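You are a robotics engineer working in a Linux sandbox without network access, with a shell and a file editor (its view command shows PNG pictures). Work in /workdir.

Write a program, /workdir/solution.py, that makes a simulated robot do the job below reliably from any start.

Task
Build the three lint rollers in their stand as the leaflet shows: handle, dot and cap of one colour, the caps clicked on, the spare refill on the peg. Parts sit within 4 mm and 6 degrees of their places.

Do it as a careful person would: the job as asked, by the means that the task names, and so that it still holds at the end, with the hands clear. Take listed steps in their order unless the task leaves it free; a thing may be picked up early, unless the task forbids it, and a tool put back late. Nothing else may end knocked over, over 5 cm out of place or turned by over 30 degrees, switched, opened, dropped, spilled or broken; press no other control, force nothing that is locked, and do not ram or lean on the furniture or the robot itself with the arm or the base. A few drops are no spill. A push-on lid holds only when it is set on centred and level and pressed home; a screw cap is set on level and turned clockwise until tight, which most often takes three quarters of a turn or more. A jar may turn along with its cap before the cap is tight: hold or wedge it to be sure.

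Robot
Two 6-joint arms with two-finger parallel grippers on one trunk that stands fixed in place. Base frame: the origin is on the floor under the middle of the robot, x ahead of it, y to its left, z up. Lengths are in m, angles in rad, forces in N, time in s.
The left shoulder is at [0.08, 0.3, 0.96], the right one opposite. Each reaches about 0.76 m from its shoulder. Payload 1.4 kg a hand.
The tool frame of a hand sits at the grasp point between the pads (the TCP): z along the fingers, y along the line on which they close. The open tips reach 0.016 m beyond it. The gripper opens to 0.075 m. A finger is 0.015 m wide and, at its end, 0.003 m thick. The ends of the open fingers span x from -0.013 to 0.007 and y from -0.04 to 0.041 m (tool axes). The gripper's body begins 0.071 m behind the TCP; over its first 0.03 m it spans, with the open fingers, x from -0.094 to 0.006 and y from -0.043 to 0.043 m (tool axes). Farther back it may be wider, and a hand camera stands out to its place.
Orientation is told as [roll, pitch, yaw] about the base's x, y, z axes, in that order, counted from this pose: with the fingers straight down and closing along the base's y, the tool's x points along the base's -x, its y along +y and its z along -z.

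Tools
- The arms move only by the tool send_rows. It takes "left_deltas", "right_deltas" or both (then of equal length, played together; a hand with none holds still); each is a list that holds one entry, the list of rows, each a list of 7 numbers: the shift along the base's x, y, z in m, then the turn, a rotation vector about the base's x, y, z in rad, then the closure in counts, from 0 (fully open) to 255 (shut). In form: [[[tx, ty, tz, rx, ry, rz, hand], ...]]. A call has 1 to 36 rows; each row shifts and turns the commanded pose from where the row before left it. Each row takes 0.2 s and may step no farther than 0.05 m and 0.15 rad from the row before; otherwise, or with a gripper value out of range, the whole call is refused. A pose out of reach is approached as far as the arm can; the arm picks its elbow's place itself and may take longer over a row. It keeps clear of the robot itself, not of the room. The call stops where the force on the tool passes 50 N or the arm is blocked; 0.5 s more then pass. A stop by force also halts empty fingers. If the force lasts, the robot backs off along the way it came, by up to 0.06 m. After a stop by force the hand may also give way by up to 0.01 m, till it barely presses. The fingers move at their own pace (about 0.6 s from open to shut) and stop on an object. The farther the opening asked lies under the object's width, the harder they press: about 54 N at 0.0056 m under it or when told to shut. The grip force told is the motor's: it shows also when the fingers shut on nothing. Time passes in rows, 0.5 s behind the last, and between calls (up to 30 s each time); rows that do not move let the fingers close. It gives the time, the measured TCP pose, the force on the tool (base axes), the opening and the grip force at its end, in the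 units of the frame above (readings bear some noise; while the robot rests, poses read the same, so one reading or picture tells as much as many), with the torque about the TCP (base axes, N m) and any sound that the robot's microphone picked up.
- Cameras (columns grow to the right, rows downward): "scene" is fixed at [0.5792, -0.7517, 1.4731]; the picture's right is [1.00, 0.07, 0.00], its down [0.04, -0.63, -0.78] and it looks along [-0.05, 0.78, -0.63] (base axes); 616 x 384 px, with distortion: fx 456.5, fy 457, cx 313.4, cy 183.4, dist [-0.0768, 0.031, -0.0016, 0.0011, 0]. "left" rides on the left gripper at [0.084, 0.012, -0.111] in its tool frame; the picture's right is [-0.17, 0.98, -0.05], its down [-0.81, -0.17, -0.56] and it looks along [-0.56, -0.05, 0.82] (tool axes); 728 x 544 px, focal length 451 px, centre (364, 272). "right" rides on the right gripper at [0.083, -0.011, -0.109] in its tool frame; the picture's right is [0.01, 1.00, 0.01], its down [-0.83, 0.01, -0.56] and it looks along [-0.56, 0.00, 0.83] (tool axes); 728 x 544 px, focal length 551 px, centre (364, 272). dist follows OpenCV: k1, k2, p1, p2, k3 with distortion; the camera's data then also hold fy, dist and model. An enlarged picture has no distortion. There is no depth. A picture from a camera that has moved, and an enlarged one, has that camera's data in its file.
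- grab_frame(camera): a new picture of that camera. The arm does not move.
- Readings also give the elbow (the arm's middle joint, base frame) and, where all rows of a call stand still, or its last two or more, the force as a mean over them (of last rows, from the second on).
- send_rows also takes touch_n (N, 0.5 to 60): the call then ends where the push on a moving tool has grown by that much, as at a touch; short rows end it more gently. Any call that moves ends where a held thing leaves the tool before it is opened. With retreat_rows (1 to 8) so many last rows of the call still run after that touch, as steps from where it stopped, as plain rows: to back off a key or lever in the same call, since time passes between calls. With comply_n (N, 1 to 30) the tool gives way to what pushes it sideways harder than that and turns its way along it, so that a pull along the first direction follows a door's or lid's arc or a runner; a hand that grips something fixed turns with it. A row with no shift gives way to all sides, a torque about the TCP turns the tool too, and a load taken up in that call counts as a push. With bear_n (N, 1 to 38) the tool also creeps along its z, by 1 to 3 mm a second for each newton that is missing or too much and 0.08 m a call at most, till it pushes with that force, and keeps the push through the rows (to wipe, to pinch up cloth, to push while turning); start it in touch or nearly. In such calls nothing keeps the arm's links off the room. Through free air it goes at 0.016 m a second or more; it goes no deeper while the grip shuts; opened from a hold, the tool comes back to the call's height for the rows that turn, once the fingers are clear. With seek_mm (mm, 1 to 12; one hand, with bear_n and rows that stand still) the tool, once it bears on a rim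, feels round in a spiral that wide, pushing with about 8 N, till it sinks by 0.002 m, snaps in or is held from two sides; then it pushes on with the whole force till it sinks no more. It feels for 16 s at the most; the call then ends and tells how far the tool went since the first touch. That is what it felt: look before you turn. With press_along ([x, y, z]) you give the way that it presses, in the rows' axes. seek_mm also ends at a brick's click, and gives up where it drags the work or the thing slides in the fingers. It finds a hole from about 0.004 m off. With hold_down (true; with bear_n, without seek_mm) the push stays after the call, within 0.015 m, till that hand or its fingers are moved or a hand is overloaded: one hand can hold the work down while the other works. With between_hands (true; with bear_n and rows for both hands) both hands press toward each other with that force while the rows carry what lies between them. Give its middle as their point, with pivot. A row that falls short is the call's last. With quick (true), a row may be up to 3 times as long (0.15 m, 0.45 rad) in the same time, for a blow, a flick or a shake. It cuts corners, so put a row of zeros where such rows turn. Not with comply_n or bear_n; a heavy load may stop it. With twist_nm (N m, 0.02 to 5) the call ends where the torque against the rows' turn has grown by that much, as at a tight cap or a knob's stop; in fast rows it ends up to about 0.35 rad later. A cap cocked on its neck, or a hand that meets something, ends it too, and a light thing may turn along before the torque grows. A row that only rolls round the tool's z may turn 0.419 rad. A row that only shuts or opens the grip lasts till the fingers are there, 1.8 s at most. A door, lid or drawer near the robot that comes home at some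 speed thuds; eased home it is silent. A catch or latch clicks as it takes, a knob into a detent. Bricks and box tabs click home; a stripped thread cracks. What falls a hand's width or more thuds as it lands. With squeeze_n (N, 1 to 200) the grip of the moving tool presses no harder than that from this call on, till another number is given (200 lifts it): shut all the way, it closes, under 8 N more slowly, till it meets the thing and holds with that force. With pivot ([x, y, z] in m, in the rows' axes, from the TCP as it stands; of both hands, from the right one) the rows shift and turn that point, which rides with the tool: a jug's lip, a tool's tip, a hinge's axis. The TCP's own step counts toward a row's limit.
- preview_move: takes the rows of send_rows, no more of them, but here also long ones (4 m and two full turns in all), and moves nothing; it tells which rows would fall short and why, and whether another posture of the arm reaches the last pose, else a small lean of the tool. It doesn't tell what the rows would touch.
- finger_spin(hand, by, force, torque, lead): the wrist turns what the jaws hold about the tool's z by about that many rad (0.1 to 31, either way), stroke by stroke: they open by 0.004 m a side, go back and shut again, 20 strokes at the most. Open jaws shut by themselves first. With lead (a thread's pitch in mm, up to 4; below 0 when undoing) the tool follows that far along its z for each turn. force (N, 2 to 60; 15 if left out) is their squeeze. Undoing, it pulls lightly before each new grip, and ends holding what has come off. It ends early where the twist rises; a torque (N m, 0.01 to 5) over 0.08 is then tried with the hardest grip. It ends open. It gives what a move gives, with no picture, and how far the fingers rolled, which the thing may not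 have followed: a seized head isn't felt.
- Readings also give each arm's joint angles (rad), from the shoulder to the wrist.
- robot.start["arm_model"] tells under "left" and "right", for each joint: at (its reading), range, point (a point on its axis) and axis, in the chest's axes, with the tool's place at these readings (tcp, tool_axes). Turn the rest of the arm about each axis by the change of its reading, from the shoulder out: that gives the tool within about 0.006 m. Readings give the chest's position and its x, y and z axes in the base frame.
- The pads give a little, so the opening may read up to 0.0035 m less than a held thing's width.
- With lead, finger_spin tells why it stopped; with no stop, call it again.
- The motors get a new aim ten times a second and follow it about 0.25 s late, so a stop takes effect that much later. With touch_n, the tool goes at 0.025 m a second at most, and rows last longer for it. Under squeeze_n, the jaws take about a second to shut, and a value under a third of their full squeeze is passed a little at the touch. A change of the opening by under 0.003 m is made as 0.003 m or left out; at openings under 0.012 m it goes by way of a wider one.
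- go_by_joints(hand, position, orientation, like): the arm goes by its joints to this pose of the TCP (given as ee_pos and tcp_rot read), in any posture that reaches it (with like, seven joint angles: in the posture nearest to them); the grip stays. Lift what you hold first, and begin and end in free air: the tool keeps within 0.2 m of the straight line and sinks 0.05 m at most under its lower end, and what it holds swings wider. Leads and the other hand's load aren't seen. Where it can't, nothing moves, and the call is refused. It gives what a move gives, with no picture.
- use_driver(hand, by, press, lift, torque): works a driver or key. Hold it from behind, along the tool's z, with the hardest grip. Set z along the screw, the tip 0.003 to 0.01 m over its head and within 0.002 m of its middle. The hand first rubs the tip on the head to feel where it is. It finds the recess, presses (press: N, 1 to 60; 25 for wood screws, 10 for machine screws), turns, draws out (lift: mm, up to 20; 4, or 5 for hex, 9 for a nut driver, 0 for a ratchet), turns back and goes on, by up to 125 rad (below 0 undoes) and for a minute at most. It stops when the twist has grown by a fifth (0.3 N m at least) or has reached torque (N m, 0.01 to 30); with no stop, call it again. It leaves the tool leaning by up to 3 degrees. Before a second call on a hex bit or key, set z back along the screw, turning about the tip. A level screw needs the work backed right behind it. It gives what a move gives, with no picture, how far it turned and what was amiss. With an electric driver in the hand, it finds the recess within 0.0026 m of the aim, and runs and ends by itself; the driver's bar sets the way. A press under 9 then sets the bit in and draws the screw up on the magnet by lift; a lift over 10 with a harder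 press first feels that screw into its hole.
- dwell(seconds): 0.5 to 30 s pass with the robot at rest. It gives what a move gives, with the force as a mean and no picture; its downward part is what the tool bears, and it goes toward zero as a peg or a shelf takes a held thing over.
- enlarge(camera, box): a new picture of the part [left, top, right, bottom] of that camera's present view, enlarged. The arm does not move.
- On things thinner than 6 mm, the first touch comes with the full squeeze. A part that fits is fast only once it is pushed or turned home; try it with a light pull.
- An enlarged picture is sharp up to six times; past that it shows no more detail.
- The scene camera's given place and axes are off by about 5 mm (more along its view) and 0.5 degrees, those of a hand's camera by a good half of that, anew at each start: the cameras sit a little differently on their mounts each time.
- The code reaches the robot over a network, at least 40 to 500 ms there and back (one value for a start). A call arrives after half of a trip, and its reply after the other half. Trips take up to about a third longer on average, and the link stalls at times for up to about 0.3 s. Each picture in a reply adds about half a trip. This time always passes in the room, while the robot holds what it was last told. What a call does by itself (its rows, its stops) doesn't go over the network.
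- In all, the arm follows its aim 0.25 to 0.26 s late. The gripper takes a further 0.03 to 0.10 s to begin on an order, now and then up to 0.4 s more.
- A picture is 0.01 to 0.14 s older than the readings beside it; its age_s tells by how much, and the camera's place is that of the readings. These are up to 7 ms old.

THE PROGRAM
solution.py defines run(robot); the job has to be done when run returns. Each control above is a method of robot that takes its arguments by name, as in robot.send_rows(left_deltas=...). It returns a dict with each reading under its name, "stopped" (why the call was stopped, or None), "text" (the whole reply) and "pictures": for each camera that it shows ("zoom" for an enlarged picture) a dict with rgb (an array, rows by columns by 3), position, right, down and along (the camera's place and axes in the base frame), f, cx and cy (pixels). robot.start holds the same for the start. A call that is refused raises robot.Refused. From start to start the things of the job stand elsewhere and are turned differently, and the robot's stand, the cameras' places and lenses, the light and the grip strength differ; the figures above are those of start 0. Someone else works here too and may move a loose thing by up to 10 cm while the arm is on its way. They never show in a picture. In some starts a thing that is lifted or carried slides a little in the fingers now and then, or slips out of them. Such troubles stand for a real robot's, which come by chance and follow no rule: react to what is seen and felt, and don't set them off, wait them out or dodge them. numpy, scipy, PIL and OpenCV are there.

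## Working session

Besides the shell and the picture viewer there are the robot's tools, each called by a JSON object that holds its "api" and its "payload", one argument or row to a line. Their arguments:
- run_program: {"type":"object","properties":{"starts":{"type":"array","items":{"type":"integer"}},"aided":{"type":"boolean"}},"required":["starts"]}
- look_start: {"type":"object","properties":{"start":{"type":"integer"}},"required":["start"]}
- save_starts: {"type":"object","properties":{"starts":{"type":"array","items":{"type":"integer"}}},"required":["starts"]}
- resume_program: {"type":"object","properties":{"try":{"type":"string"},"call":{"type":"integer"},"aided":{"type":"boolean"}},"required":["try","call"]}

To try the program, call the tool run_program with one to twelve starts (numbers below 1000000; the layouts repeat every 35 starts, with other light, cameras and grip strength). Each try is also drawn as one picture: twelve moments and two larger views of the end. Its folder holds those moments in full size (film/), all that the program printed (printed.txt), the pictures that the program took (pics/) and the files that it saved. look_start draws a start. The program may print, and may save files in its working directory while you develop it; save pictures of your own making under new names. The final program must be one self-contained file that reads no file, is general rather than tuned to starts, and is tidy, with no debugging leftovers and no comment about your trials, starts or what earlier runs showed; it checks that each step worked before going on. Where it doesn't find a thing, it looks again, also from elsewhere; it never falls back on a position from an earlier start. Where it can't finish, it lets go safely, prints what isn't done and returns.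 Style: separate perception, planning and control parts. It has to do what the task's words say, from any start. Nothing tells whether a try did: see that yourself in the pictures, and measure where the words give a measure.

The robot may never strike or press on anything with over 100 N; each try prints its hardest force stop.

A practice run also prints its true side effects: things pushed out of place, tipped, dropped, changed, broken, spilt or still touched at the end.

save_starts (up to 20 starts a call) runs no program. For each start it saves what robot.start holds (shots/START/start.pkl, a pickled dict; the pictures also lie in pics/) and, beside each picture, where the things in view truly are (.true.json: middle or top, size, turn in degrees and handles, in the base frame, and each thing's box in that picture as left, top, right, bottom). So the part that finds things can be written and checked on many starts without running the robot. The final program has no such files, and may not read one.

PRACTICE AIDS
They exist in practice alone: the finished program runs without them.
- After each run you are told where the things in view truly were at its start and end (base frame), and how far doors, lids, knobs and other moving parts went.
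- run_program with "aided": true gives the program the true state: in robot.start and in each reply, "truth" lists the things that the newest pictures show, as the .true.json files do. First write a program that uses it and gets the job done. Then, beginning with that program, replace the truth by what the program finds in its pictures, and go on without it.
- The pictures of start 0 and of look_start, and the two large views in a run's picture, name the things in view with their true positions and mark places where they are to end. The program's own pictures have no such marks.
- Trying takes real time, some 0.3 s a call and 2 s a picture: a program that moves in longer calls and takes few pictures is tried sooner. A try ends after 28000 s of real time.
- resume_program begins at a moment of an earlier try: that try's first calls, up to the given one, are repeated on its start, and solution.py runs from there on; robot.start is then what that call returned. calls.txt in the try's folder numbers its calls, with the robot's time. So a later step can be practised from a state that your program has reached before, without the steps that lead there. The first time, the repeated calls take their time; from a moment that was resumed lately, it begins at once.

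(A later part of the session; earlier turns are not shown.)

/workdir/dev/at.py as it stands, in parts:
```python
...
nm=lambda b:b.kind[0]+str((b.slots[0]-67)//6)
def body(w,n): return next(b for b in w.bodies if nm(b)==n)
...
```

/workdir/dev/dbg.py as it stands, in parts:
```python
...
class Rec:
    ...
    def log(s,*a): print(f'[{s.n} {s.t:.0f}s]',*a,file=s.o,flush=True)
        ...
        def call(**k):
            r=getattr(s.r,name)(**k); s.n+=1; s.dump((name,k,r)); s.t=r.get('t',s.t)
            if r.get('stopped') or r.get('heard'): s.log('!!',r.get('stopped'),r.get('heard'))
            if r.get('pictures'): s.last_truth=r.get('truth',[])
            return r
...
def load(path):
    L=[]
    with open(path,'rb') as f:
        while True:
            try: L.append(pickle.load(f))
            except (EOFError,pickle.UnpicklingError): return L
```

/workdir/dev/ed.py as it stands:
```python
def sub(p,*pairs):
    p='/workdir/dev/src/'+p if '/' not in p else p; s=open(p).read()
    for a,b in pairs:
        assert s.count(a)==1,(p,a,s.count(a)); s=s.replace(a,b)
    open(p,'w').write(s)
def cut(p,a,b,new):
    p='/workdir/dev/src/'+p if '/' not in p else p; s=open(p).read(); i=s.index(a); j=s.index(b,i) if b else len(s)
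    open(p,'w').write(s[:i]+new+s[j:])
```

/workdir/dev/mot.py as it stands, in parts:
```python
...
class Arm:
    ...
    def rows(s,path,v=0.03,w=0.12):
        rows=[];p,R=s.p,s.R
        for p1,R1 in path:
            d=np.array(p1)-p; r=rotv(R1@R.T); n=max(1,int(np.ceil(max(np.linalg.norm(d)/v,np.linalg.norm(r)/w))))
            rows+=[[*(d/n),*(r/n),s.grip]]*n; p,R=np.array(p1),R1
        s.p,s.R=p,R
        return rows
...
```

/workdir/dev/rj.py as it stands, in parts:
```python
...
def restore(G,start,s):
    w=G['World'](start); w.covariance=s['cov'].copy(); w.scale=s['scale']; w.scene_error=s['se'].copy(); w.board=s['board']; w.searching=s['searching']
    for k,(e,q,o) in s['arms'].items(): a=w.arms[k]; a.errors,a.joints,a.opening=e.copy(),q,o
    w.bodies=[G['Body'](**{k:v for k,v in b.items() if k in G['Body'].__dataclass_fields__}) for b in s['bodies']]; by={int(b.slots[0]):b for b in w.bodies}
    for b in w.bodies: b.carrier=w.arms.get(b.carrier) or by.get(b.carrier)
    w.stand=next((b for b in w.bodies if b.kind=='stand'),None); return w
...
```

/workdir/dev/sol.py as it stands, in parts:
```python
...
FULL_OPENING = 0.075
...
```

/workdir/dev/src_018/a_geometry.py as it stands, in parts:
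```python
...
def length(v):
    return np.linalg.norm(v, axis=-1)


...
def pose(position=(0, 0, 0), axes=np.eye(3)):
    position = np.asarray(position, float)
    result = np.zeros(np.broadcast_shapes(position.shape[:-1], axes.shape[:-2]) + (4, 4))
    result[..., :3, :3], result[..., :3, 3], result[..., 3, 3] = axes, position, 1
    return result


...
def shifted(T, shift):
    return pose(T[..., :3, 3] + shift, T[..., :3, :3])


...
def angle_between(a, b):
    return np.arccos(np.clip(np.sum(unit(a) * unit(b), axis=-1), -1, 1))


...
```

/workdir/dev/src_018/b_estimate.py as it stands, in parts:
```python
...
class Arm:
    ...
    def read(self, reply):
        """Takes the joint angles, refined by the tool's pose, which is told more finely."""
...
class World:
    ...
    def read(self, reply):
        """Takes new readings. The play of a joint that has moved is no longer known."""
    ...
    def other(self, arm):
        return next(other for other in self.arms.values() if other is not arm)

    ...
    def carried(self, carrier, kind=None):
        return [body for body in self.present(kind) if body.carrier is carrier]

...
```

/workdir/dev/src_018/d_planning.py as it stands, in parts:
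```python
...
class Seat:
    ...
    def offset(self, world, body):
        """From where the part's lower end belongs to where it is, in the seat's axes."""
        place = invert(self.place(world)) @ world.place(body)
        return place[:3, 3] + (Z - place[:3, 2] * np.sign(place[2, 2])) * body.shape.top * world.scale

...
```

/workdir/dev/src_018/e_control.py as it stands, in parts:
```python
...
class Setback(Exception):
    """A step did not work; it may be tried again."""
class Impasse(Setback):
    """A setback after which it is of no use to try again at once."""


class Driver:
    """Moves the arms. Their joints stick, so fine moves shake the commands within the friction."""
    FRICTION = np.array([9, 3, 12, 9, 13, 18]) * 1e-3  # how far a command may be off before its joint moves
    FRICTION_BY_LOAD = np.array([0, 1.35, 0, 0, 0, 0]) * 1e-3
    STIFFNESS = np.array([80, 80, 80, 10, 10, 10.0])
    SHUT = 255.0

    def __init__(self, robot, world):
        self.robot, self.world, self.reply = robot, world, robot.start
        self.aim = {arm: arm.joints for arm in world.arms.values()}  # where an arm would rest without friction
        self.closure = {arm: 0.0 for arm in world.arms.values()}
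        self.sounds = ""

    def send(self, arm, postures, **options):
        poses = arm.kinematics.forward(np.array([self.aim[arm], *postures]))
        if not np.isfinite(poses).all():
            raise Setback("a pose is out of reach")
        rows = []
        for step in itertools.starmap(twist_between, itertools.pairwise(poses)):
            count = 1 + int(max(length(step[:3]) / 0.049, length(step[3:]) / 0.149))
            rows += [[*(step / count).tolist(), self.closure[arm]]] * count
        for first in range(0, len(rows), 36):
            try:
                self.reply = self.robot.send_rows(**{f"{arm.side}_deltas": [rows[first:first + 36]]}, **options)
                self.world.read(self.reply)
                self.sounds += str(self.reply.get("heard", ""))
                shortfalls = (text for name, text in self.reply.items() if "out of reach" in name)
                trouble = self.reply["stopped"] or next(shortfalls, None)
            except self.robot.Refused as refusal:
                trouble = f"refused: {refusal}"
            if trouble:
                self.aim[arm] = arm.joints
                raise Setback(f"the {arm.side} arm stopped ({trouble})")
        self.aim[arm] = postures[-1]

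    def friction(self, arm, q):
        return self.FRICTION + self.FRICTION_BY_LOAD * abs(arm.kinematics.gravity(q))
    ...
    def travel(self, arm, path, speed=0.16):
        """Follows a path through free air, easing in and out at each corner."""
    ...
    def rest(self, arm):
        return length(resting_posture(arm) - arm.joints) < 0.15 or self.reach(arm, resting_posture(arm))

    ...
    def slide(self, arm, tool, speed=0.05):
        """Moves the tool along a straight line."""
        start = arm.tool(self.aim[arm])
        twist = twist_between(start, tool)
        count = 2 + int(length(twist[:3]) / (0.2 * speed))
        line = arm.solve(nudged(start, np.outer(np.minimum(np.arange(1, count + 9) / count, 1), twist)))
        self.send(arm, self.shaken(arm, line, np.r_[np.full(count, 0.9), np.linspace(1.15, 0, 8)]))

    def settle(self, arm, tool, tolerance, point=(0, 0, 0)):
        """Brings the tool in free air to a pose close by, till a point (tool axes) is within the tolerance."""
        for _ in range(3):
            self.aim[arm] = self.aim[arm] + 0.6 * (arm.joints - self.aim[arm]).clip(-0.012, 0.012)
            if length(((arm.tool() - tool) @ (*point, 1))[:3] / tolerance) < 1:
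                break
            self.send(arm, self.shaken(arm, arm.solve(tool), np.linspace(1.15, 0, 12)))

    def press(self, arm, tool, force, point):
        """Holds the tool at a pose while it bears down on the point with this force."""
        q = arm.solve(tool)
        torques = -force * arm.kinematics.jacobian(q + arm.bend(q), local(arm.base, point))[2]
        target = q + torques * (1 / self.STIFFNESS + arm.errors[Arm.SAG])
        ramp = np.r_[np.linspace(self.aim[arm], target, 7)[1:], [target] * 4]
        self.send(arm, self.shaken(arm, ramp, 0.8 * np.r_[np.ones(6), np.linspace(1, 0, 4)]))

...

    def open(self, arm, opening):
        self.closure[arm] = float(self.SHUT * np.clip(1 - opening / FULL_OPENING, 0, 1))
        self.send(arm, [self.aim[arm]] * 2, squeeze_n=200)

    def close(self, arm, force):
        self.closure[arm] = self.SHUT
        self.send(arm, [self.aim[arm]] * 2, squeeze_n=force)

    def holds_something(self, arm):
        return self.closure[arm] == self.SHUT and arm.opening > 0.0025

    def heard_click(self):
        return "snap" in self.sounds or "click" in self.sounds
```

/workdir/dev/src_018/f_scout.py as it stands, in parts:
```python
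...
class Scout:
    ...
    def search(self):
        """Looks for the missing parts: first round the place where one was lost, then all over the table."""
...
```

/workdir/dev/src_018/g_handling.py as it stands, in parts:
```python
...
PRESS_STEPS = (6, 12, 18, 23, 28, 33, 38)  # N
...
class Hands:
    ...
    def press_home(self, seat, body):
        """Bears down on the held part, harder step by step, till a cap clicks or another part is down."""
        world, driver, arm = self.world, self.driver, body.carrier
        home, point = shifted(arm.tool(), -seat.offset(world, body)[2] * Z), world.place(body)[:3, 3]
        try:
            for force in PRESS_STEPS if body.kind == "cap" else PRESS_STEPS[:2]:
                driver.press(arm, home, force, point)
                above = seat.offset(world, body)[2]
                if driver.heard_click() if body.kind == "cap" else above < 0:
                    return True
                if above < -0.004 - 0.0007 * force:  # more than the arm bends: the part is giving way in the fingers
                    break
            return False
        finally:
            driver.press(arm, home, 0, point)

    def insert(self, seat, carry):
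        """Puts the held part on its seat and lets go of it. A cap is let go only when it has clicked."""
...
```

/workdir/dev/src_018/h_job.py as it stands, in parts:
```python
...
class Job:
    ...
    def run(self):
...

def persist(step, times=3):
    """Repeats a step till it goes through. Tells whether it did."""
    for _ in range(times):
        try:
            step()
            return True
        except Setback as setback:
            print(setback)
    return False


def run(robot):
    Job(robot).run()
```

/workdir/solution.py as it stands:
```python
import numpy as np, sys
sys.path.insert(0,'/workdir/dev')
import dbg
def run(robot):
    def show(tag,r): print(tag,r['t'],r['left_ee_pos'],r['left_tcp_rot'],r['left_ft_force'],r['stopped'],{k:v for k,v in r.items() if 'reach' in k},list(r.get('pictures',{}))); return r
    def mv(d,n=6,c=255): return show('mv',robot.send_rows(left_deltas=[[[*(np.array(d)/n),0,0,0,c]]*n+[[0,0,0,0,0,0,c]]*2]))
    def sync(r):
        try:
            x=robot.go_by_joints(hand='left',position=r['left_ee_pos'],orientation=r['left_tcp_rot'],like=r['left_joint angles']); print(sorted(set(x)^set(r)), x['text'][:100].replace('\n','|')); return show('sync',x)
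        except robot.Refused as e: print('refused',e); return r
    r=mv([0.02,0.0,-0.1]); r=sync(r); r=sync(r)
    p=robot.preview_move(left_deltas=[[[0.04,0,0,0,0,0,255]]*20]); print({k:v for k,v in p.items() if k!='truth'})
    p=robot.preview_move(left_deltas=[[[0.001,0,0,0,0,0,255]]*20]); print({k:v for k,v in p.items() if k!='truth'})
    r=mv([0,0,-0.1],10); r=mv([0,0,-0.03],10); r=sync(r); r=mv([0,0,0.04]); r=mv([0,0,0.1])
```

```bash
cd /workdir/dev && export OMP_NUM_THREADS=1 OPENBLAS_NUM_THREADS=1 && python3 - <<'E'
from ed import *
sub('e_control.py',
('''    """A setback after which it is of no use to try again at once."""

''','''    """A setback after which it is of no use to try again at once."""


def persist(step, times=3):
    """Repeats a step till it goes through. Tells whether it did."""
    for _ in range(times):
        try:
            step()
            return True
        except Setback as setback:
            print(setback)
    return False

'''),
('''            try:
                self.reply = self.robot.send_rows(**{f"{arm.side}_deltas": [rows[first:first + 36]]}, **options)
                self.world.read(self.reply)
                self.sounds += str(self.reply.get("heard", ""))
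                shortfalls = (text for name, text in self.reply.items() if "out of reach" in name)
                trouble = self.reply["stopped"] or next(shortfalls, None)
            except self.robot.Refused as refusal:
                trouble = f"refused: {refusal}"
            if trouble:
                self.aim[arm] = arm.joints
                raise Setback(f"the {arm.side} arm stopped ({trouble})")
        self.aim[arm] = postures[-1]
''','''            trouble = self.call(self.robot.send_rows, **{f"{arm.side}_deltas": [rows[first:first + 36]]}, **options)
            if trouble:
                self.halt(arm)
                raise Setback(f"the {arm.side} arm stopped ({trouble})")
        self.aim[arm] = postures[-1]

    def halt(self, arm):
        """Commands the arm to the very pose that it is in, whatever was left of its last command."""
        position, orientation, like = (self.reply[f"{arm.side}_{name}"] for name in ("ee_pos", "tcp_rot", "joint angles"))
        self.aim[arm] = arm.joints
        self.call(self.robot.go_by_joints, hand=arm.side, position=position, orientation=orientation, like=like)
'''),
('''    def send(self, arm, postures, **options):
''','''    def call(self, control, **arguments):
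        """Uses one of the robot's controls and takes its readings. Returns what went wrong, if anything."""
        try:
            self.reply = control(**arguments)
        except self.robot.Refused as refusal:
            return f"refused: {refusal}"
        self.world.read(self.reply)
        self.sounds += str(self.reply.get("heard", ""))
        return self.reply["stopped"] or next((self.reply[name] for name in self.reply if "out of reach" in name), None)

    def send(self, arm, postures, **options):
'''),
('''        self.closure[arm] = float(self.SHUT * np.clip(1 - opening / FULL_OPENING, 0, 1))
        self.send(arm, [self.aim[arm]] * 2, squeeze_n=200)

    def close(self, arm, force):
        self.closure[arm] = self.SHUT
        self.send(arm, [self.aim[arm]] * 2, squeeze_n=force)
''','''        self.closure[arm] = float(self.SHUT * np.clip(1 - opening / FULL_OPENING, 0, 1))
        persist(lambda: self.send(arm, [self.aim[arm]] * 2, squeeze_n=force))

    def close(self, arm, force):
        self.open(arm, 0, force)
'''),
('''    def open(self, arm, opening):''','''    def open(self, arm, opening, force=200):'''))
cut('h_job.py','def persist(step','def run(robot)','')
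sub('g_handling.py',
('''        for _ in range(3):
            tool = arm.tool()
            rise = (arm.tool(stroke.postures[-1]) - tool)[:3, 3] @ stroke.up
            try:
                self.driver.slide(arm, shifted(tool, rise * stroke.up), 0.06)
                return self.driver.settle(arm, shifted(tool, rise * stroke.up), 0.011)
            except Setback as setback:
                print(setback)
''','''        rise = (arm.tool(stroke.postures[-1]) - arm.tool())[:3, 3] @ stroke.up
        top = shifted(arm.tool(), rise * stroke.up)
        if not persist(lambda: self.driver.slide(arm, top, 0.06), 2):
            persist(lambda: self.driver.travel(arm, stroke.postures[-1:], 0.06), 1)
'''),
('''                driver.press(arm, home, force, point)
                above = seat.offset(world, body)[2]
                if driver.heard_click() if body.kind == "cap" else above < 0:
                    return True
                if above < -0.004 - 0.0007 * force:  # more than the arm bends: the part is giving way in the fingers
                    break
            return False
        finally:
            driver.press(arm, home, 0, point)
''','''XXX'''),
('''        try:
            for force in PRESS_STEPS if body.kind == "cap" else PRESS_STEPS[:2]:
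XXX''','''        for force in PRESS_STEPS if body.kind == "cap" else PRESS_STEPS[:2]:
            if not persist(lambda: driver.press(arm, home, force, point), 1):
                driver.rest(world.other(arm))
            above = seat.offset(world, body)[2]
            is_home = driver.heard_click() if body.kind == "cap" else above < 0
            gives_way = above < -0.004 - 0.0007 * force  # more than the arm bends
            if is_home or gives_way or not driver.holds_something(arm):
                break
        persist(lambda: driver.press(arm, home, 0, point), 1)
        return is_home
'''))
E
sed -n 1,30p ed.py; tail -8 src/h_job.py; cat rj.py; cat > sl.py <<'E'
from at import *
import glob,re
for d in sorted(glob.glob(sys.argv[1])):
    S=dbg.load(d+'/snaps.pkl'); st=pickle.load(open(d+'/log.pkl','rb'))[2]; prev={}; out=[]
    ent=[int(m) for m in re.findall(r'\[(\d+) \d+s\] +(?:offset|grasp)',open(d+'/out.txt').read())]; pn=0
    for n,s in S:
        if n<0: continue
        w=rj.restore(vars(sol),st,s); cur={}
        for b in w.bodies:
            if isinstance(b.carrier,Arm):
                k=(nm(b),b.carrier.side); c=prev[k][1]+1 if k in prev else 0; cur[k]=(b.pose,c)
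                if c>1:
                    dp=(b.pose-prev[k][0])[:3,3]*1e3; da=np.degrees(angle_between(b.pose[:3,2],prev[k][0][:3,2]))
                    if (length(dp)>1.8 or da>2.5): out.append(f'{pn}:{k[0]}#{c} {dp.round(0)} {da:.0f}d')
        prev=cur; pn=n
    print(d[-11:],' | '.join(out))
E
python3 build.py h2.py; python3 sl.py '/workdir/runs/01[78]_*'
```

```text
def sub(p,*pairs):
    p='/workdir/dev/src/'+p if '/' not in p else p; s=open(p).read()
    for a,b in pairs:
        assert s.count(a)==1,(p,a,s.count(a)); s=s.replace(a,b)
    open(p,'w').write(s)
def cut(p,a,b,new):
    p='/workdir/dev/src/'+p if '/' not in p else p; s=open(p).read(); i=s.index(a); j=s.index(b,i) if b else len(s)
    open(p,'w').write(s[:i]+new+s[j:])
                    break
        persist(self.clear_hands)
        open_seats = [seat.name for seat in self.seats if not seat.done]
        print("Not done: " + ", ".join(open_seats) if open_seats else "All parts are in their places.")


def run(robot):
    Job(robot).run()
"""replay a run with its own code up to call N; save snapshot"""
import sys,pickle,dbg,numpy as np
class Stop(Exception): pass
def snap(w):
    ref=lambda c:None if c is None else c.side if hasattr(c,'side') else int(c.slots[0])
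    return dict(cov=w.covariance.astype(np.float64),scale=w.scale,se=w.scene_error.copy(),board=w.board,searching=w.searching,
      arms={s:(a.errors.copy(),a.joints,a.opening) for s,a in w.arms.items()},bodies=[{**b.__dict__,'carrier':ref(b.carrier)} for b in w.bodies])
def restore(G,start,s):
    w=G['World'](start); w.covariance=s['cov'].copy(); w.scale=s['scale']; w.scene_error=s['se'].copy(); w.board=s['board']; w.searching=s['searching']
    for k,(e,q,o) in s['arms'].items(): a=w.arms[k]; a.errors,a.joints,a.opening=e.copy(),q,o
    w.bodies=[G['Body'](**{k:v for k,v in b.items() if k in G['Body'].__dataclass_fields__}) for b in s['bodies']]; by={int(b.slots[0]):b for b in w.bodies}
    for b in w.bodies: b.carrier=w.arms.get(b.carrier) or by.get(b.carrier)
    w.stand=next((b for b in w.bodies if b.kind=='stand'),None); return w
if __name__=='__main__':
    d=sys.argv[1]; L=dbg.load(d+'/log.pkl'); G={'__name__':'__main__'}; exec(open(d+'/solution.py').read().split("import sys; sys.path")[0],G); S={}
    class Fake:
        start=L[0][2]; n=0; Refused=Stop
        def __getattr__(s,name):
            def f(**k):
                s.n+=1; assert L[s.n][0]==name,(s.n,name)
                if name!='send_rows': S[s.n]=snap(job.world)
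                return L[s.n][2]
            return f
    job=G['Job'](Fake())
    try: job.run()
    finally:
        with open(d+'/snaps.pkl','wb') as f:
            for x in S.items(): pickle.dump(x,f)
        print(max(S))
/017_start1 86:h10#3 [-1.  0.  2.] 0d
017_start10 362:c12#3 [-1.  0.  2.] 0d | 364:c12#4 [ 1. -0. -2.] 0d
017_start11 77:h9#3 [-1. -0.  2.] 0d
017_start12 
017_start14 
017_start15 
017_start18 79:h10#3 [-1. -0.  2.] 0d | 255:r3#2 [-0. -0.  2.] 2d | 502:c13#62 [-1. -0.  2.] 0d
017_start19 154:h9#38 [-1.  0.  2.] 0d
/017_start4 268:d13#5 [-4.  1.  7.] 7d | 315:d13#26 [ 4. -2. -6.] 7d | 326:d13#32 [ 0.  3. -0.] 5d | 346:d13#43 [-0. -1. -1.] 4d
017_start41 
/017_start7 
018_start35 
018_start37 
018_start38 
018_start39 
018_start40 85:h9#3 [-1.  0.  2.] 0d | 118:h8#4 [2. 4. 4.] 3d
018_start44 
018_start45 93:h10#3 [-1. -0.  2.] 1d
018_start48 428:c12#7 [ 0. -0. -1.] 18d
018_start51 125:h8#4 [3. 3. 5.] 2d
018_start52 
018_start53 87:h10#3 [-1. -0.  2.] 0d
```

```bash
cd /workdir/dev && cat h2.py build.py dbg.py && cat > h5.py <<'E'
import sys; sys.path.insert(0,'/workdir/dev')
def run(robot):
    import hook,os,re
    k=int(re.search(r'start(\d+)',os.getcwd()).group(1)); rnd=np.random.default_rng(k)
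    def prepare(job,r):
        picks={int(rnd.integers(3)):0,int(rnd.integers(3,9)):0,int(rnd.integers(9,12)):0}
        for i in picks: picks[i]=int(rnd.integers(2))
        send=Driver.send; r.log('DROPS',picks)
        def dropping(s,arm,postures,**o):
            i=sum(x.done for x in job.seats)
            if i in picks and not o and s.holds_something(arm) and s.world.carried(arm) and length(postures[-1]-s.aim[arm])>.05:
                picks[i]-=1
                if picks[i]<0:
                    del picks[i]; n=int(rnd.uniform(.3,1)*(len(postures)-9))+1; send(s,arm,postures[:n])
                    s.closure[arm]=255*(1-(arm.opening+(.045 if arm.opening<.01 else .012))/.075); send(s,arm,[s.aim[arm]]*3); s.closure[arm]=255.; send(s,arm,[s.aim[arm]]*2)
                    r.log('!! DROPPED',i,'height',round(arm.tool()[2,3]-s.world.board[2,3],3)); s.halt(arm); raise Setback('it left the tool')
            send(s,arm,postures,**o)
        Driver.send=dropping
    hook.run(robot,globals(),prepare)
E
python3 build.py h5.py
```

```text
import sys; sys.path.insert(0,'/workdir/dev')
import hook
def run(robot): hook.run(robot,globals())
import glob,sys
def source(): return '\n\n'.join(open(f).read() for f in sorted(glob.glob('/workdir/dev/src/*.py')))
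if __name__=='__main__':
    s=source(); open('/workdir/dev/sol.py','w').write(s)
    if len(sys.argv)>1:
        if sys.argv[1]!='final': s+='\n\n'+open('/workdir/dev/'+sys.argv[1]).read()
        open('/workdir/solution.py','w').write(s)
"""recording proxy"""
import pickle,zlib,cv2,numpy as np,time
class Rec:
    def __init__(s,robot):
        s.r=robot; s.start=robot.start; s.Refused=robot.Refused; s.f=open('log.pkl','wb'); s.o=open('out.txt','w'); s.n=0; s.truth={}; s.last_truth=[]; s.t=0
        s.dump(('start',{},robot.start))
    def dump(s,x): pickle.dump(x,s.f); s.f.flush()
    def log(s,*a): print(f'[{s.n} {s.t:.0f}s]',*a,file=s.o,flush=True)
    def __getattr__(s,name):
        def call(**k):
            r=getattr(s.r,name)(**k); s.n+=1; s.dump((name,k,r)); s.t=r.get('t',s.t)
            if r.get('stopped') or r.get('heard'): s.log('!!',r.get('stopped'),r.get('heard'))
            if r.get('pictures'): s.last_truth=r.get('truth',[])
            return r
        return call
def load(path):
    L=[]
    with open(path,'rb') as f:
        while True:
            try: L.append(pickle.load(f))
            except (EOFError,pickle.UnpicklingError): return L
```

{"api": "run_program", "payload": {
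  "starts": [70,71,74,76,77,78,81,82,84,85,89],
  "aided": true
}}

```text
start 70: the program ran to its end; ended at 1756 s after 509 calls; force stops 0; side effects: none; picture: runs/020_start70/film.png
truly, at the start (base frame, m): orange roller handle middle [0.512, 0.278, 0.769], turned -88.0 degrees; roller drum middle [0.471, -0.151, 0.792], turned 138.0 degrees; lint refill middle [0.495, -0.252, 0.792], turned -40.0 degrees; teal roller handle middle [0.515, 0.205, 0.769], turned -88.0 degrees; roller drum middle [0.543, -0.178, 0.792], turned -132.0 degrees; lint refill middle [0.529, -0.302, 0.792], turned 165.0 degrees; blue roller handle middle [0.509, 0.351, 0.769], turned -88.0 degrees; roller drum middle [0.72, -0.189, 0.786], turned 168.0 degrees; lint refill middle [0.568, -0.255, 0.792], turned -124.0 degrees; lint refill middle [0.691, -0.284, 0.792], turned 43.0 degrees; orange end cap middle [0.42, -0.085, 0.751], turned -150.0 degrees; teal end cap middle [0.444, 0.022, 0.751], turned 123.0 degrees; blue end cap middle [0.484, 0.134, 0.751], turned 90.0 degrees; folded blue t-shirt middle [0.571, -0.476, 0.767]; folded blue t-shirt middle [0.563, -0.472, 0.747]; roller parts board middle [0.542, 0.024, 0.753], turned -88.0 degrees
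truly, at the end (base frame, m): orange roller handle middle [0.573, 0.128, 0.857], turned -65.0 degrees; lint refill middle [0.573, 0.129, 0.902], turned -6.0 degrees; teal roller handle middle [0.575, 0.06, 0.857], turned -49.0 degrees; lint refill middle [0.574, 0.061, 0.902], turned -179.0 degrees; blue roller handle middle [0.578, -0.008, 0.857], turned -84.0 degrees; roller drum middle [0.785, -0.155, 0.757], turned 116.0 degrees; lint refill middle [0.569, -0.258, 0.792], turned -123.0 degrees; lint refill middle [0.582, -0.077, 0.804], turned 58.0 degrees; orange end cap middle [0.573, 0.128, 0.96], turned -136.0 degrees; teal end cap middle [0.575, 0.06, 0.96], turned 123.0 degrees; blue end cap middle [0.484, 0.134, 0.751], turned 90.0 degrees; label middle [0.533, 0.509, 0.813], turned -88.0 degrees; folded blue t-shirt middle [0.571, -0.476, 0.767]; folded blue t-shirt middle [0.563, -0.472, 0.747]
truly, parts that move: dispatch carton front flap turns from -90 (shut) to 60 (open) degrees: 6 at the start, 6 to 6 on the way, 6 at the end

start 71: the program ran to its end; ended at 1210 s after 395 calls; force stops 0; side effects: none; picture: runs/020_start71/film.png
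truly, at the start (base frame, m): orange roller handle middle [0.554, 0.097, 0.765], turned -89.0 degrees; roller drum middle [0.46, -0.414, 0.791], turned -148.0 degrees; lint refill middle [0.363, -0.514, 0.791], turned 54.0 degrees; teal roller handle middle [0.538, 0.014, 0.767], turned -97.0 degrees; roller drum middle [0.52, -0.379, 0.791], turned 122.0 degrees; lint refill middle [0.491, -0.497, 0.791], turned 22.0 degrees; blue roller handle middle [0.555, 0.16, 0.767], turned -97.0 degrees; roller drum middle [0.622, -0.421, 0.791], turned 176.0 degrees; lint refill middle [0.53, -0.449, 0.791], turned 18.0 degrees; lint refill middle [0.645, -0.454, 0.791], turned -89.0 degrees; orange end cap middle [0.412, -0.309, 0.749], turned -31.0 degrees; teal end cap middle [0.487, -0.072, 0.749], turned -78.0 degrees; blue end cap middle [0.483, -0.144, 0.749], turned -46.0 degrees; folded blue t-shirt middle [0.485, -0.671, 0.765]; folded blue t-shirt middle [0.479, -0.664, 0.745]; dispatch carton front flap middle [0.284, -0.832, 0.724], turned to 6.0 degrees (shut -90.0, open 60.0)
truly, at the end (base frame, m): orange roller handle middle [0.582, -0.07, 0.856], turned -89.0 degrees; lint refill middle [0.574, -0.139, 0.9], turned 43.0 degrees; teal roller handle middle [0.574, -0.138, 0.856], turned -90.0 degrees; lint refill middle [0.557, -0.563, 0.762], turned -120.0 degrees; blue roller handle middle [0.736, -0.34, 0.759], turned 118.0 degrees; roller drum middle [0.616, -0.414, 0.791], turned 172.0 degrees; lint refill middle [0.582, -0.07, 0.9], turned 84.0 degrees; lint refill middle [0.56, -0.274, 0.802], turned -46.0 degrees; orange end cap middle [0.582, -0.07, 0.958], turned -77.0 degrees; teal end cap middle [0.574, -0.138, 0.958], turned -86.0 degrees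; blue end cap middle [0.483, -0.144, 0.749], turned -46.0 degrees; label middle [0.604, 0.312, 0.811], turned -97.0 degrees; roller stand middle [0.566, -0.172, 0.769], turned -97.0 degrees; roller parts board middle [0.537, -0.168, 0.751], turned -97.0 degrees; label feeder middle [0.659, 0.306, 0.773], turned -97.0 degrees
truly, parts that move: dispatch carton front flap turns from -90 (shut) to 60 (open) degrees: 6 at the start, 6 to 6 on the way, 6 at the end

start 74: the program ran to its end; ended at 1917 s after 625 calls; force stops 0; side effects: none; picture: runs/020_start74/film.png
truly, at the start (base frame, m): orange roller handle middle [0.53, 0.069, 0.764], turned -96.0 degrees; roller drum middle [0.621, -0.471, 0.787], turned 92.0 degrees; lint refill middle [0.379, -0.405, 0.787], turned 60.0 degrees; teal roller handle middle [0.538, 0.14, 0.764], turned -96.0 degrees; roller drum middle [0.505, -0.345, 0.787], turned -87.0 degrees; lint refill middle [0.385, -0.332, 0.787], turned -103.0 degrees; blue roller handle middle [0.546, 0.211, 0.764], turned -96.0 degrees; roller drum middle [0.605, -0.365, 0.787], turned 59.0 degrees; lint refill middle [0.517, -0.419, 0.787], turned -140.0 degrees; lint refill middle [0.6, -0.435, 0.787], turned 173.0 degrees; orange end cap middle [0.445, -0.249, 0.747], turned 142.0 degrees; teal end cap middle [0.45, -0.083, 0.747], turned -174.0 degrees; blue end cap middle [0.44, 0.017, 0.747], turned -5.0 degrees; roller parts board middle [0.53, -0.108, 0.749], turned -96.0 degrees; roller stand middle [0.558, -0.112, 0.766], turned -96.0 degrees; label middle [0.595, 0.372, 0.809], turned -96.0 degrees
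truly, at the end (base frame, m): orange roller handle middle [0.574, -0.013, 0.85], turned -66.0 degrees; lint refill middle [0.552, -0.211, 0.798], turned 70.0 degrees; teal roller handle middle [0.567, -0.079, 0.85], turned -75.0 degrees; lint refill middle [0.567, -0.079, 0.894], turned -79.0 degrees; blue roller handle middle [0.559, -0.145, 0.85], turned -109.0 degrees; lint refill middle [0.575, -0.013, 0.894], turned -126.0 degrees; lint refill middle [0.559, -0.146, 0.894], turned 79.0 degrees; orange end cap middle [0.574, -0.013, 0.95], turned -138.0 degrees; teal end cap middle [0.567, -0.079, 0.95], turned 165.0 degrees; blue end cap middle [0.559, -0.145, 0.95], turned -22.0 degrees; label middle [0.595, 0.372, 0.809], turned -96.0 degrees; roller stand middle [0.558, -0.112, 0.766], turned -97.0 degrees; roller parts board middle [0.53, -0.108, 0.749], turned -96.0 degrees

start 76: the program ran to its end; ended at 1222 s after 411 calls; force stops 0; side effects: handle teal was dropped, not set down; picture: runs/020_start76/film.png
truly, at the start (base frame, m): orange roller handle middle [0.499, 0.257, 0.772], turned -94.0 degrees; roller drum middle [0.533, -0.285, 0.796], turned 106.0 degrees; lint refill middle [0.489, -0.342, 0.796], turned -38.0 degrees; teal roller handle middle [0.494, 0.183, 0.772], turned -94.0 degrees; roller drum middle [0.61, -0.263, 0.796], turned 97.0 degrees; lint refill middle [0.543, -0.21, 0.796], turned -77.0 degrees; blue roller handle middle [0.508, 0.324, 0.769], turned -100.0 degrees; roller drum middle [0.468, -0.27, 0.796], turned 49.0 degrees; lint refill middle [0.458, -0.21, 0.796], turned -160.0 degrees; lint refill middle [0.627, -0.317, 0.796], turned 104.0 degrees; orange end cap middle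 [0.389, -0.071, 0.754], turned 56.0 degrees; teal end cap middle [0.394, 0.044, 0.754], turned -126.0 degrees; blue end cap middle [0.445, 0.107, 0.754], turned 31.0 degrees; folded blue t-shirt middle [0.457, -0.507, 0.769]; folded blue t-shirt middle [0.451, -0.502, 0.75]; roller parts board middle [0.501, -0.003, 0.756], turned -94.0 degrees
truly, at the end (base frame, m): orange roller handle middle [0.543, 0.099, 0.862], turned -77.0 degrees; lint refill middle [0.489, -0.342, 0.796], turned -38.0 degrees; teal roller handle middle [0.684, 0.085, 0.796], turned -83.0 degrees; lint refill middle [0.528, -0.109, 0.808], turned -37.0 degrees; blue roller handle middle [0.533, -0.04, 0.862], turned -105.0 degrees; roller drum middle [0.468, -0.27, 0.796], turned 49.0 degrees; lint refill middle [0.543, 0.099, 0.907], turned -129.0 degrees; lint refill middle [0.532, -0.04, 0.907], turned 94.0 degrees; orange end cap middle [0.543, 0.099, 0.966], turned 95.0 degrees; teal end cap middle [0.394, 0.044, 0.754], turned -126.0 degrees; blue end cap middle [0.533, -0.04, 0.966], turned 48.0 degrees; label middle [0.548, 0.48, 0.816], turned -94.0 degrees; folded blue t-shirt middle [0.457, -0.507, 0.769]; folded blue t-shirt middle [0.451, -0.502, 0.75]; label feeder middle [0.603, 0.476, 0.777], turned -94.0 degrees

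start 77: the program ran to its end; ended at 2053 s after 726 calls; force stops 0; side effects: end cap teal was dropped, not set down; picture: runs/020_start77/film.png
truly, at the start (base frame, m): orange roller handle middle [0.532, 0.172, 0.768], turned -89.0 degrees; roller drum middle [0.732, -0.289, 0.786], turned -164.0 degrees; lint refill middle [0.481, -0.331, 0.792], turned 166.0 degrees; teal roller handle middle [0.534, 0.1, 0.768], turned -89.0 degrees; roller drum middle [0.45, -0.423, 0.792], turned 118.0 degrees; lint refill middle [0.544, -0.401, 0.792], turned 76.0 degrees; blue roller handle middle [0.546, 0.234, 0.766], turned -96.0 degrees; roller drum middle [0.618, -0.251, 0.792], turned 106.0 degrees; lint refill middle [0.538, -0.249, 0.792], turned 15.0 degrees; lint refill middle [0.652, -0.352, 0.792], turned 66.0 degrees; orange end cap middle [0.456, 0.039, 0.751], turned 102.0 degrees; teal end cap middle [0.665, -0.179, 0.751], turned 87.0 degrees; blue end cap middle [0.454, -0.075, 0.751], turned -151.0 degrees; roller parts board middle [0.558, -0.078, 0.753], turned -89.0 degrees; folded blue t-shirt middle [0.574, -0.582, 0.767]; folded blue t-shirt middle [0.569, -0.575, 0.747]
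truly, at the end (base frame, m): orange roller handle middle [0.589, 0.024, 0.856], turned -71.0 degrees; lint refill middle [0.591, -0.111, 0.9], turned 133.0 degrees; teal roller handle middle [0.59, -0.043, 0.856], turned -83.0 degrees; lint refill middle [0.588, 0.024, 0.9], turned 90.0 degrees; blue roller handle middle [0.592, -0.111, 0.856], turned -111.0 degrees; roller drum middle [0.59, -0.043, 0.9], turned 125.0 degrees; lint refill middle [0.59, -0.044, 0.9], turned 16.0 degrees; lint refill middle [0.788, -0.087, 0.76], turned 53.0 degrees; orange end cap middle [0.589, 0.024, 0.957], turned 88.0 degrees; teal end cap middle [0.574, -0.07, 0.776], turned 118.0 degrees; blue end cap middle [0.592, -0.111, 0.957], turned -146.0 degrees; label middle [0.557, 0.407, 0.813], turned -89.0 degrees; label feeder middle [0.612, 0.408, 0.775], turned -89.0 degrees
truly, parts that move: dispatch carton front flap turns from -90 (shut) to 60 (open) degrees: 6 at the start, 6 to 6 on the way, 6 at the end

start 78: the program ran to its end; ended at 1456 s after 461 calls; force stops 0; side effects: handle blue was dropped, not set down; picture: runs/020_start78/film.png
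truly, at the start (base frame, m): orange roller handle middle [0.423, 0.172, 0.773], turned -89.0 degrees; roller drum middle [0.511, -0.345, 0.796], turned -149.0 degrees; lint refill middle [0.55, -0.175, 0.796], turned 174.0 degrees; teal roller handle middle [0.422, 0.243, 0.773], turned -89.0 degrees; roller drum middle [0.565, -0.252, 0.796], turned -40.0 degrees; lint refill middle [0.409, -0.295, 0.796], turned 69.0 degrees; blue roller handle middle [0.43, 0.329, 0.771], turned -77.0 degrees; roller drum middle [0.315, -0.195, 0.796], turned -87.0 degrees; lint refill middle [0.499, -0.244, 0.796], turned -123.0 degrees; lint refill middle [0.427, -0.222, 0.796], turned 127.0 degrees; orange end cap middle [0.357, 0.099, 0.757], turned 25.0 degrees; teal end cap middle [0.571, -0.031, 0.757], turned 104.0 degrees; blue end cap middle [0.383, -0.04, 0.757], turned -132.0 degrees; folded blue t-shirt middle [0.429, -0.494, 0.772]; folded blue t-shirt middle [0.424, -0.488, 0.753]; label middle [0.448, 0.483, 0.819], turned -89.0 degrees
truly, at the end (base frame, m): orange roller handle middle [0.477, 0.097, 0.859], turned -74.0 degrees; lint refill middle [0.478, 0.031, 0.902], turned -120.0 degrees; teal roller handle middle [0.479, 0.031, 0.859], turned -101.0 degrees; roller drum middle [0.565, -0.252, 0.796], turned -40.0 degrees; lint refill middle [0.482, -0.101, 0.807], turned 82.0 degrees; blue roller handle middle [0.594, -0.02, 0.783], turned -101.0 degrees; lint refill middle [0.499, -0.244, 0.796], turned -123.0 degrees; lint refill middle [0.477, 0.097, 0.902], turned 157.0 degrees; orange end cap middle [0.477, 0.097, 0.958], turned 34.0 degrees; teal end cap middle [0.479, 0.031, 0.958], turned 126.0 degrees; blue end cap middle [0.383, -0.04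, 0.757], turned -132.0 degrees; label middle [0.448, 0.483, 0.819], turned -89.0 degrees; folded blue t-shirt middle [0.429, -0.494, 0.772]; folded blue t-shirt middle [0.424, -0.488, 0.753]; label feeder middle [0.503, 0.484, 0.781], turned -89.0 degrees

start 81: the program ran to its end; ended at 1715 s after 548 calls; force stops 0; side effects: none; picture: runs/020_start81/film.png
truly, at the start (base frame, m): orange roller handle middle [0.4, 0.171, 0.772], turned -83.0 degrees; roller drum middle [0.381, -0.178, 0.795], turned 78.0 degrees; lint refill middle [0.552, -0.338, 0.795], turned 170.0 degrees; teal roller handle middle [0.391, 0.241, 0.772], turned -83.0 degrees; roller drum middle [0.406, -0.263, 0.795], turned -34.0 degrees; lint refill middle [0.636, -0.22, 0.792], turned 84.0 degrees; blue roller handle middle [0.388, 0.319, 0.77], turned -77.0 degrees; roller drum middle [0.526, -0.193, 0.795], turned 88.0 degrees; lint refill middle [0.35, -0.35, 0.795], turned 78.0 degrees; lint refill middle [0.492, -0.317, 0.795], turned 122.0 degrees; orange end cap middle [0.361, 0.006, 0.756], turned 136.0 degrees; teal end cap middle [0.331, -0.104, 0.756], turned -144.0 degrees; blue end cap middle [0.364, 0.087, 0.756], turned -136.0 degrees; folded blue t-shirt middle [0.498, -0.492, 0.772]; folded blue t-shirt middle [0.492, -0.486, 0.752]; roller parts board middle [0.439, 0.001, 0.758], turned -83.0 degrees
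truly, at the end (base frame, m): orange roller handle middle [0.46, 0.102, 0.857], turned -44.0 degrees; lint refill middle [0.477, -0.028, 0.9], turned -146.0 degrees; teal roller handle middle [0.468, 0.037, 0.857], turned -82.0 degrees; lint refill middle [0.46, 0.101, 0.9], turned 119.0 degrees; blue roller handle middle [0.476, -0.029, 0.857], turned -117.0 degrees; lint refill middle [0.484, -0.093, 0.806], turned 85.0 degrees; lint refill middle [0.467, 0.038, 0.9], turned 129.0 degrees; orange end cap middle [0.46, 0.102, 0.956], turned 159.0 degrees; teal end cap middle [0.468, 0.037, 0.956], turned -113.0 degrees; blue end cap middle [0.476, -0.029, 0.956], turned -152.0 degrees; label middle [0.394, 0.484, 0.818], turned -83.0 degrees; label feeder middle [0.448, 0.49, 0.78], turned -83.0 degrees; folded blue t-shirt middle [0.498, -0.492, 0.772]; folded blue t-shirt middle [0.492, -0.486, 0.752]; lint roller leaflet middle [0.697, 0.286, 0.875], turned -85.0 degrees

start 82: the program ran to its end; ended at 2085 s after 654 calls; force stops 0; side effects: none; picture: runs/020_start82/film.png
truly, at the start (base frame, m): orange roller handle middle [0.527, 0.087, 0.778], turned -91.0 degrees; roller drum middle [0.652, -0.378, 0.801], turned 33.0 degrees; lint refill middle [0.419, -0.376, 0.801], turned 60.0 degrees; teal roller handle middle [0.529, 0.161, 0.778], turned -91.0 degrees; roller drum middle [0.442, -0.262, 0.801], turned -50.0 degrees; lint refill middle [0.552, -0.287, 0.801], turned -123.0 degrees; blue roller handle middle [0.53, 0.235, 0.778], turned -91.0 degrees; roller drum middle [0.497, -0.377, 0.801], turned -160.0 degrees; lint refill middle [0.589, -0.358, 0.801], turned -33.0 degrees; lint refill middle [0.542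, -0.442, 0.801], turned -52.0 degrees; orange end cap middle [0.654, -0.139, 0.76], turned -22.0 degrees; teal end cap middle [0.481, -0.097, 0.76], turned 12.0 degrees; blue end cap middle [0.493, -0.015, 0.76], turned 22.0 degrees; folded blue t-shirt middle [0.559, -0.599, 0.775]; folded blue t-shirt middle [0.552, -0.594, 0.756]; dispatch carton front flap middle [0.383, -0.806, 0.722], turned to 6.0 degrees (shut -90.0, open 60.0)
truly, at the end (base frame, m): orange roller handle middle [0.581, 0.007, 0.867], turned -73.0 degrees; lint refill middle [0.58, -0.131, 0.912], turned -2.0 degrees; teal roller handle middle [0.58, -0.062, 0.867], turned -84.0 degrees; lint refill middle [0.578, -0.2, 0.813], turned -126.0 degrees; blue roller handle middle [0.579, -0.131, 0.867], turned -128.0 degrees; lint refill middle [0.579, -0.061, 0.912], turned -32.0 degrees; lint refill middle [0.582, 0.007, 0.912], turned -28.0 degrees; orange end cap middle [0.581, 0.007, 0.971], turned 30.0 degrees; teal end cap middle [0.58, -0.062, 0.971], turned -10.0 degrees; blue end cap middle [0.579, -0.131, 0.971], turned 6.0 degrees; label middle [0.564, 0.389, 0.822], turned -91.0 degrees; label feeder middle [0.619, 0.388, 0.784], turned -91.0 degrees; roller stand middle [0.575, -0.096, 0.78], turned -91.0 degrees; roller parts board middle [0.545, -0.096, 0.762], turned -91.0 degrees
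truly, parts that move: dispatch carton front flap turns from -90 (shut) to 60 (open) degrees: 6 at the start, 6 to 6 on the way, 6 at the end

start 84: the program ran to its end; ended at 1284 s after 412 calls; force stops 0; side effects: handle teal was dropped, not set down; picture: runs/020_start84/film.png
truly, at the start (base frame, m): orange roller handle middle [0.425, 0.284, 0.76], turned -90.0 degrees; roller drum middle [0.332, -0.219, 0.783], turned 22.0 degrees; lint refill middle [0.427, -0.369, 0.783], turned -108.0 degrees; teal roller handle middle [0.426, 0.144, 0.76], turned -90.0 degrees; roller drum middle [0.412, -0.292, 0.783], turned 87.0 degrees; lint refill middle [0.32, -0.365, 0.783], turned -100.0 degrees; blue roller handle middle [0.425, 0.214, 0.76], turned -90.0 degrees; roller drum middle [0.342, -0.265, 0.783], turned -24.0 degrees; lint refill middle [0.472, -0.276, 0.783], turned -55.0 degrees; lint refill middle [0.553, -0.366, 0.783], turned 126.0 degrees; orange end cap middle [0.354, 0.084, 0.744], turned -123.0 degrees; teal end cap middle [0.575, -0.073, 0.744], turned 121.0 degrees; blue end cap middle [0.348, -0.036, 0.744], turned 33.0 degrees; folded blue t-shirt middle [0.488, -0.523, 0.76]; folded blue t-shirt middle [0.482, -0.517, 0.74]; roller parts board middle [0.447, -0.029, 0.746], turned -90.0 degrees
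truly, at the end (base frame, m): orange roller handle middle [0.478, 0.069, 0.845], turned -82.0 degrees; lint refill middle [0.48, -0.127, 0.794], turned 41.0 degrees; teal roller handle middle [0.619, -0.031, 0.753], turned -102.0 degrees; roller drum middle [0.412, -0.292, 0.783], turned 87.0 degrees; lint refill middle [0.32, -0.365, 0.783], turned -100.0 degrees; blue roller handle middle [0.48, -0.061, 0.845], turned -122.0 degrees; lint refill middle [0.479, -0.06, 0.888], turned -57.0 degrees; lint refill middle [0.478, 0.07, 0.888], turned 151.0 degrees; orange end cap middle [0.478, 0.069, 0.943], turned -122.0 degrees; teal end cap middle [0.575, -0.073, 0.744], turned 121.0 degrees; blue end cap middle [0.48, -0.061, 0.943], turned 25.0 degrees; label middle [0.453, 0.456, 0.806], turned -90.0 degrees; label feeder middle [0.508, 0.457, 0.768], turned -90.0 degrees; folded blue t-shirt middle [0.488, -0.523, 0.76]; folded blue t-shirt middle [0.482, -0.517, 0.74]; roller stand middle [0.475, -0.028, 0.763], turned -89.0 degrees

start 85: the program ran to its end; ended at 1298 s after 439 calls; force stops 0; side effects: none; picture: runs/020_start85/film.png
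truly, at the start (base frame, m): orange roller handle middle [0.485, 0.241, 0.765], turned -84.0 degrees; roller drum middle [0.605, -0.345, 0.789], turned -125.0 degrees; lint refill middle [0.475, -0.235, 0.789], turned 93.0 degrees; teal roller handle middle [0.493, 0.168, 0.765], turned -84.0 degrees; roller drum middle [0.732, -0.258, 0.783], turned -1.0 degrees; lint refill middle [0.531, -0.279, 0.789], turned -126.0 degrees; blue roller handle middle [0.477, 0.314, 0.765], turned -84.0 degrees; roller drum middle [0.668, -0.327, 0.789], turned 97.0 degrees; lint refill middle [0.58, -0.236, 0.789], turned 39.0 degrees; lint refill middle [0.482, -0.342, 0.789], turned -23.0 degrees; orange end cap middle [0.714, -0.147, 0.745], turned 89.0 degrees; teal end cap middle [0.448, -0.026, 0.748], turned -152.0 degrees; blue end cap middle [0.448, 0.06, 0.748], turned -96.0 degrees; label middle [0.491, 0.472, 0.809], turned -84.0 degrees; label feeder middle [0.546, 0.478, 0.771], turned -84.0 degrees; roller parts board middle [0.532, -0.011, 0.75], turned -84.0 degrees
truly, at the end (base frame, m): orange roller handle middle [0.556, 0.096, 0.854], turned -67.0 degrees; roller drum middle [0.684, -0.016, 0.757], turned -115.0 degrees; lint refill middle [0.554, 0.096, 0.899], turned 130.0 degrees; teal roller handle middle [0.563, 0.027, 0.854], turned -77.0 degrees; lint refill middle [0.562, 0.027, 0.899], turned -132.0 degrees; blue roller handle middle [0.57, -0.041, 0.854], turned -109.0 degrees; lint refill middle [0.579, -0.11, 0.801], turned 62.0 degrees; lint refill middle [0.482, -0.342, 0.789], turned -23.0 degrees; orange end cap middle [0.556, 0.096, 0.957], turned 117.0 degrees; teal end cap middle [0.563, 0.027, 0.957], turned -143.0 degrees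; label middle [0.491, 0.472, 0.809], turned -84.0 degrees; label feeder middle [0.546, 0.478, 0.771], turned -84.0 degrees

start 89: the program ran to its end; ended at 1609 s after 586 calls; force stops 0; side effects: none; picture: runs/020_start89/film.png
truly, at the start (base frame, m): orange roller handle middle [0.533, 0.138, 0.764], turned -94.0 degrees; roller drum middle [0.491, -0.326, 0.788], turned -121.0 degrees; lint refill middle [0.388, -0.428, 0.788], turned 164.0 degrees; teal roller handle middle [0.528, 0.063, 0.764], turned -94.0 degrees; roller drum middle [0.655, -0.361, 0.788], turned 130.0 degrees; lint refill middle [0.474, -0.46, 0.788], turned -56.0 degrees; blue roller handle middle [0.55, 0.199, 0.762], turned -103.0 degrees; roller drum middle [0.666, -0.448, 0.788], turned -171.0 degrees; lint refill middle [0.56, -0.442, 0.788], turned -80.0 degrees; lint refill middle [0.6, -0.333, 0.788], turned 55.0 degrees; orange end cap middle [0.472, -0.142, 0.746], turned 103.0 degrees; teal end cap middle [0.461, -0.083, 0.746], turned 89.0 degrees; blue end cap middle [0.46, 0.004, 0.746], turned 86.0 degrees; folded blue t-shirt middle [0.479, -0.614, 0.761]; folded blue t-shirt middle [0.473, -0.608, 0.742]; label middle [0.58, 0.362, 0.808], turned -94.0 degrees
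truly, at the end (base frame, m): orange roller handle middle [0.578, -0.019, 0.854], turned -57.0 degrees; lint refill middle [0.564, -0.228, 0.8], turned 164.0 degrees; teal roller handle middle [0.574, -0.089, 0.854], turned -90.0 degrees; lint refill middle [0.567, -0.158, 0.899], turned -43.0 degrees; blue roller handle middle [0.569, -0.158, 0.854], turned -18.0 degrees; lint refill middle [0.573, -0.088, 0.899], turned -77.0 degrees; lint refill middle [0.578, -0.019, 0.899], turned 55.0 degrees; orange end cap middle [0.578, -0.019, 0.958], turned 151.0 degrees; teal end cap middle [0.574, -0.089, 0.958], turned 89.0 degrees; blue end cap middle [0.569, -0.158, 0.958], turned 71.0 degrees; label middle [0.58, 0.362, 0.808], turned -94.0 degrees; label feeder middle [0.634, 0.358, 0.77], turned -94.0 degrees; roller stand middle [0.566, -0.123, 0.766], turned -94.0 degrees; roller parts board middle [0.536, -0.121, 0.748], turned -94.0 degrees
```

```bash
cd /workdir && cp -r dev/src dev/src_020 && for d in runs/020_*; do echo "== $d"; grep -E "DROPPED|PRINT|CRASH" $d/out.txt | grep -v "left the tool" | sed -E 's/ [0-9]+s\]/]/' | cut -c1-100 | awk '{k=$0; sub(/^[^ ]+ /,"",k)} !s[k]++' | tr '\n' ';' | sed 's/PRINT//g; s/!! DROPPED/DROP/g'; echo; done; python3 - <<'E'
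import cv2,numpy as np
ims=[]
for k in (70,71,76,77,78,84,85):
    im=cv2.imread(f'/workdir/runs/020_start{k}/film/'+sorted(f for f in __import__('os').listdir(f'/workdir/runs/020_start{k}/film') if f.endswith(('png','jpg')))[11]); im=cv2.resize(im,(616,384)); cv2.putText(im,str(k),(5,25),0,.9,(0,255,255),2); ims.append(im)
ims+= [ims[0]*0]*2
cv2.imwrite('/tmp/m1.png',np.vstack([np.hstack(ims[i:i+3]) for i in (0,3,6)]))
E
```

```text
== runs/020_start70
[111] DROP 1 height 0.23;[284] DROP 5 height 0.169;[286]  the right drum: the drum slipped out of the fingers;[296]  the right drum: no way was found to bring its part there;[443] DROP 9 height 0.15;[445]  the spare refill: the refill slipped out of the fingers;[509]  Not done: the right drum, the right refill, the right cap;
== runs/020_start71
[148] DROP 2 height 0.391;[159]  the right handle: no way was found to bring its part there;[227] DROP 4 height 0.282;[395]  Not done: the right handle, the right drum, the right refill, the right cap;
== runs/020_start74
[84] DROP 0 height 0.296;[311]  the left refill: a refill is no longer where it was;[365]  the right arm stopped (row 28 (row 28: the arm would meet the other arm; short by 0.004 ;[398] DROP 8 height 0.362;[484]  the middle cap: a refill is no longer where it was;[508] DROP 10 height 0.254;[625]  All parts are in their places.;
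== runs/020_start76
[110] DROP 1 height 0.262;[120]  the middle handle: no way was found to bring its part there;[311] DROP 7 height 0.035;[313]  the right cap: the cap slipped out of the fingers;[411]  Not done: the middle handle, the middle drum, the middle refill, the middle cap;
== runs/020_start77
[77] DROP 0 height 0.136;[359] DROP 7 height 0.334;[564]  the middle cap: its part is nowhere to be seen;[578] DROP 10 height 0.028;[598]  the spare refill: no way was found to bring its part there;[726]  Not done: the middle cap, the spare refill;
== runs/020_start78
[138] DROP 2 height 0.26;[149]  the right handle: no way was found to bring its part there;[253] DROP 5 height 0.12;[255]  the middle refill: the refill slipped out of the fingers;[373]  the spare refill: a handle is no longer where it was;[439] DROP 9 height 0.392;[461]  Not done: the right handle, the right drum, the right refill, the right cap;
== runs/020_start81
[75] DROP 0 height 0.072;[77]  the left handle: the handle slipped out of the fingers;[253] DROP 5 height 0.308;[394] DROP 9 height 0.249;[548]  All parts are in their places.;
== runs/020_start82
[166] DROP 2 height 0.231;[399] DROP 8 height 0.319;[491] DROP 10 height 0.063;[493]  the middle cap: the refill slipped out of the fingers;[605]  the spare refill: a refill is no longer where it was;[654]  All parts are in their places.;
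== runs/020_start84
[110] DROP 1 height 0.223;[121]  the middle handle: no way was found to bring its part there;[320] DROP 7 height 0.225;[412]  Not done: the middle handle, the middle drum, the middle refill, the middle cap;
== runs/020_start85
[139] DROP 2 height 0.075;[141]  the right handle: the handle slipped out of the fingers;[197] DROP 3 height 0.33;[261]  the right drum: no way was found to bring its part there;[439]  Not done: the right drum, the right refill, the right cap;
== runs/020_start89
[145] DROP 2 height 0.191;[286] DROP 6 height 0.139;[288]  the left refill: the refill slipped out of the fingers;[397] DROP 9 height 0.269;[586]  All parts are in their places.;
```

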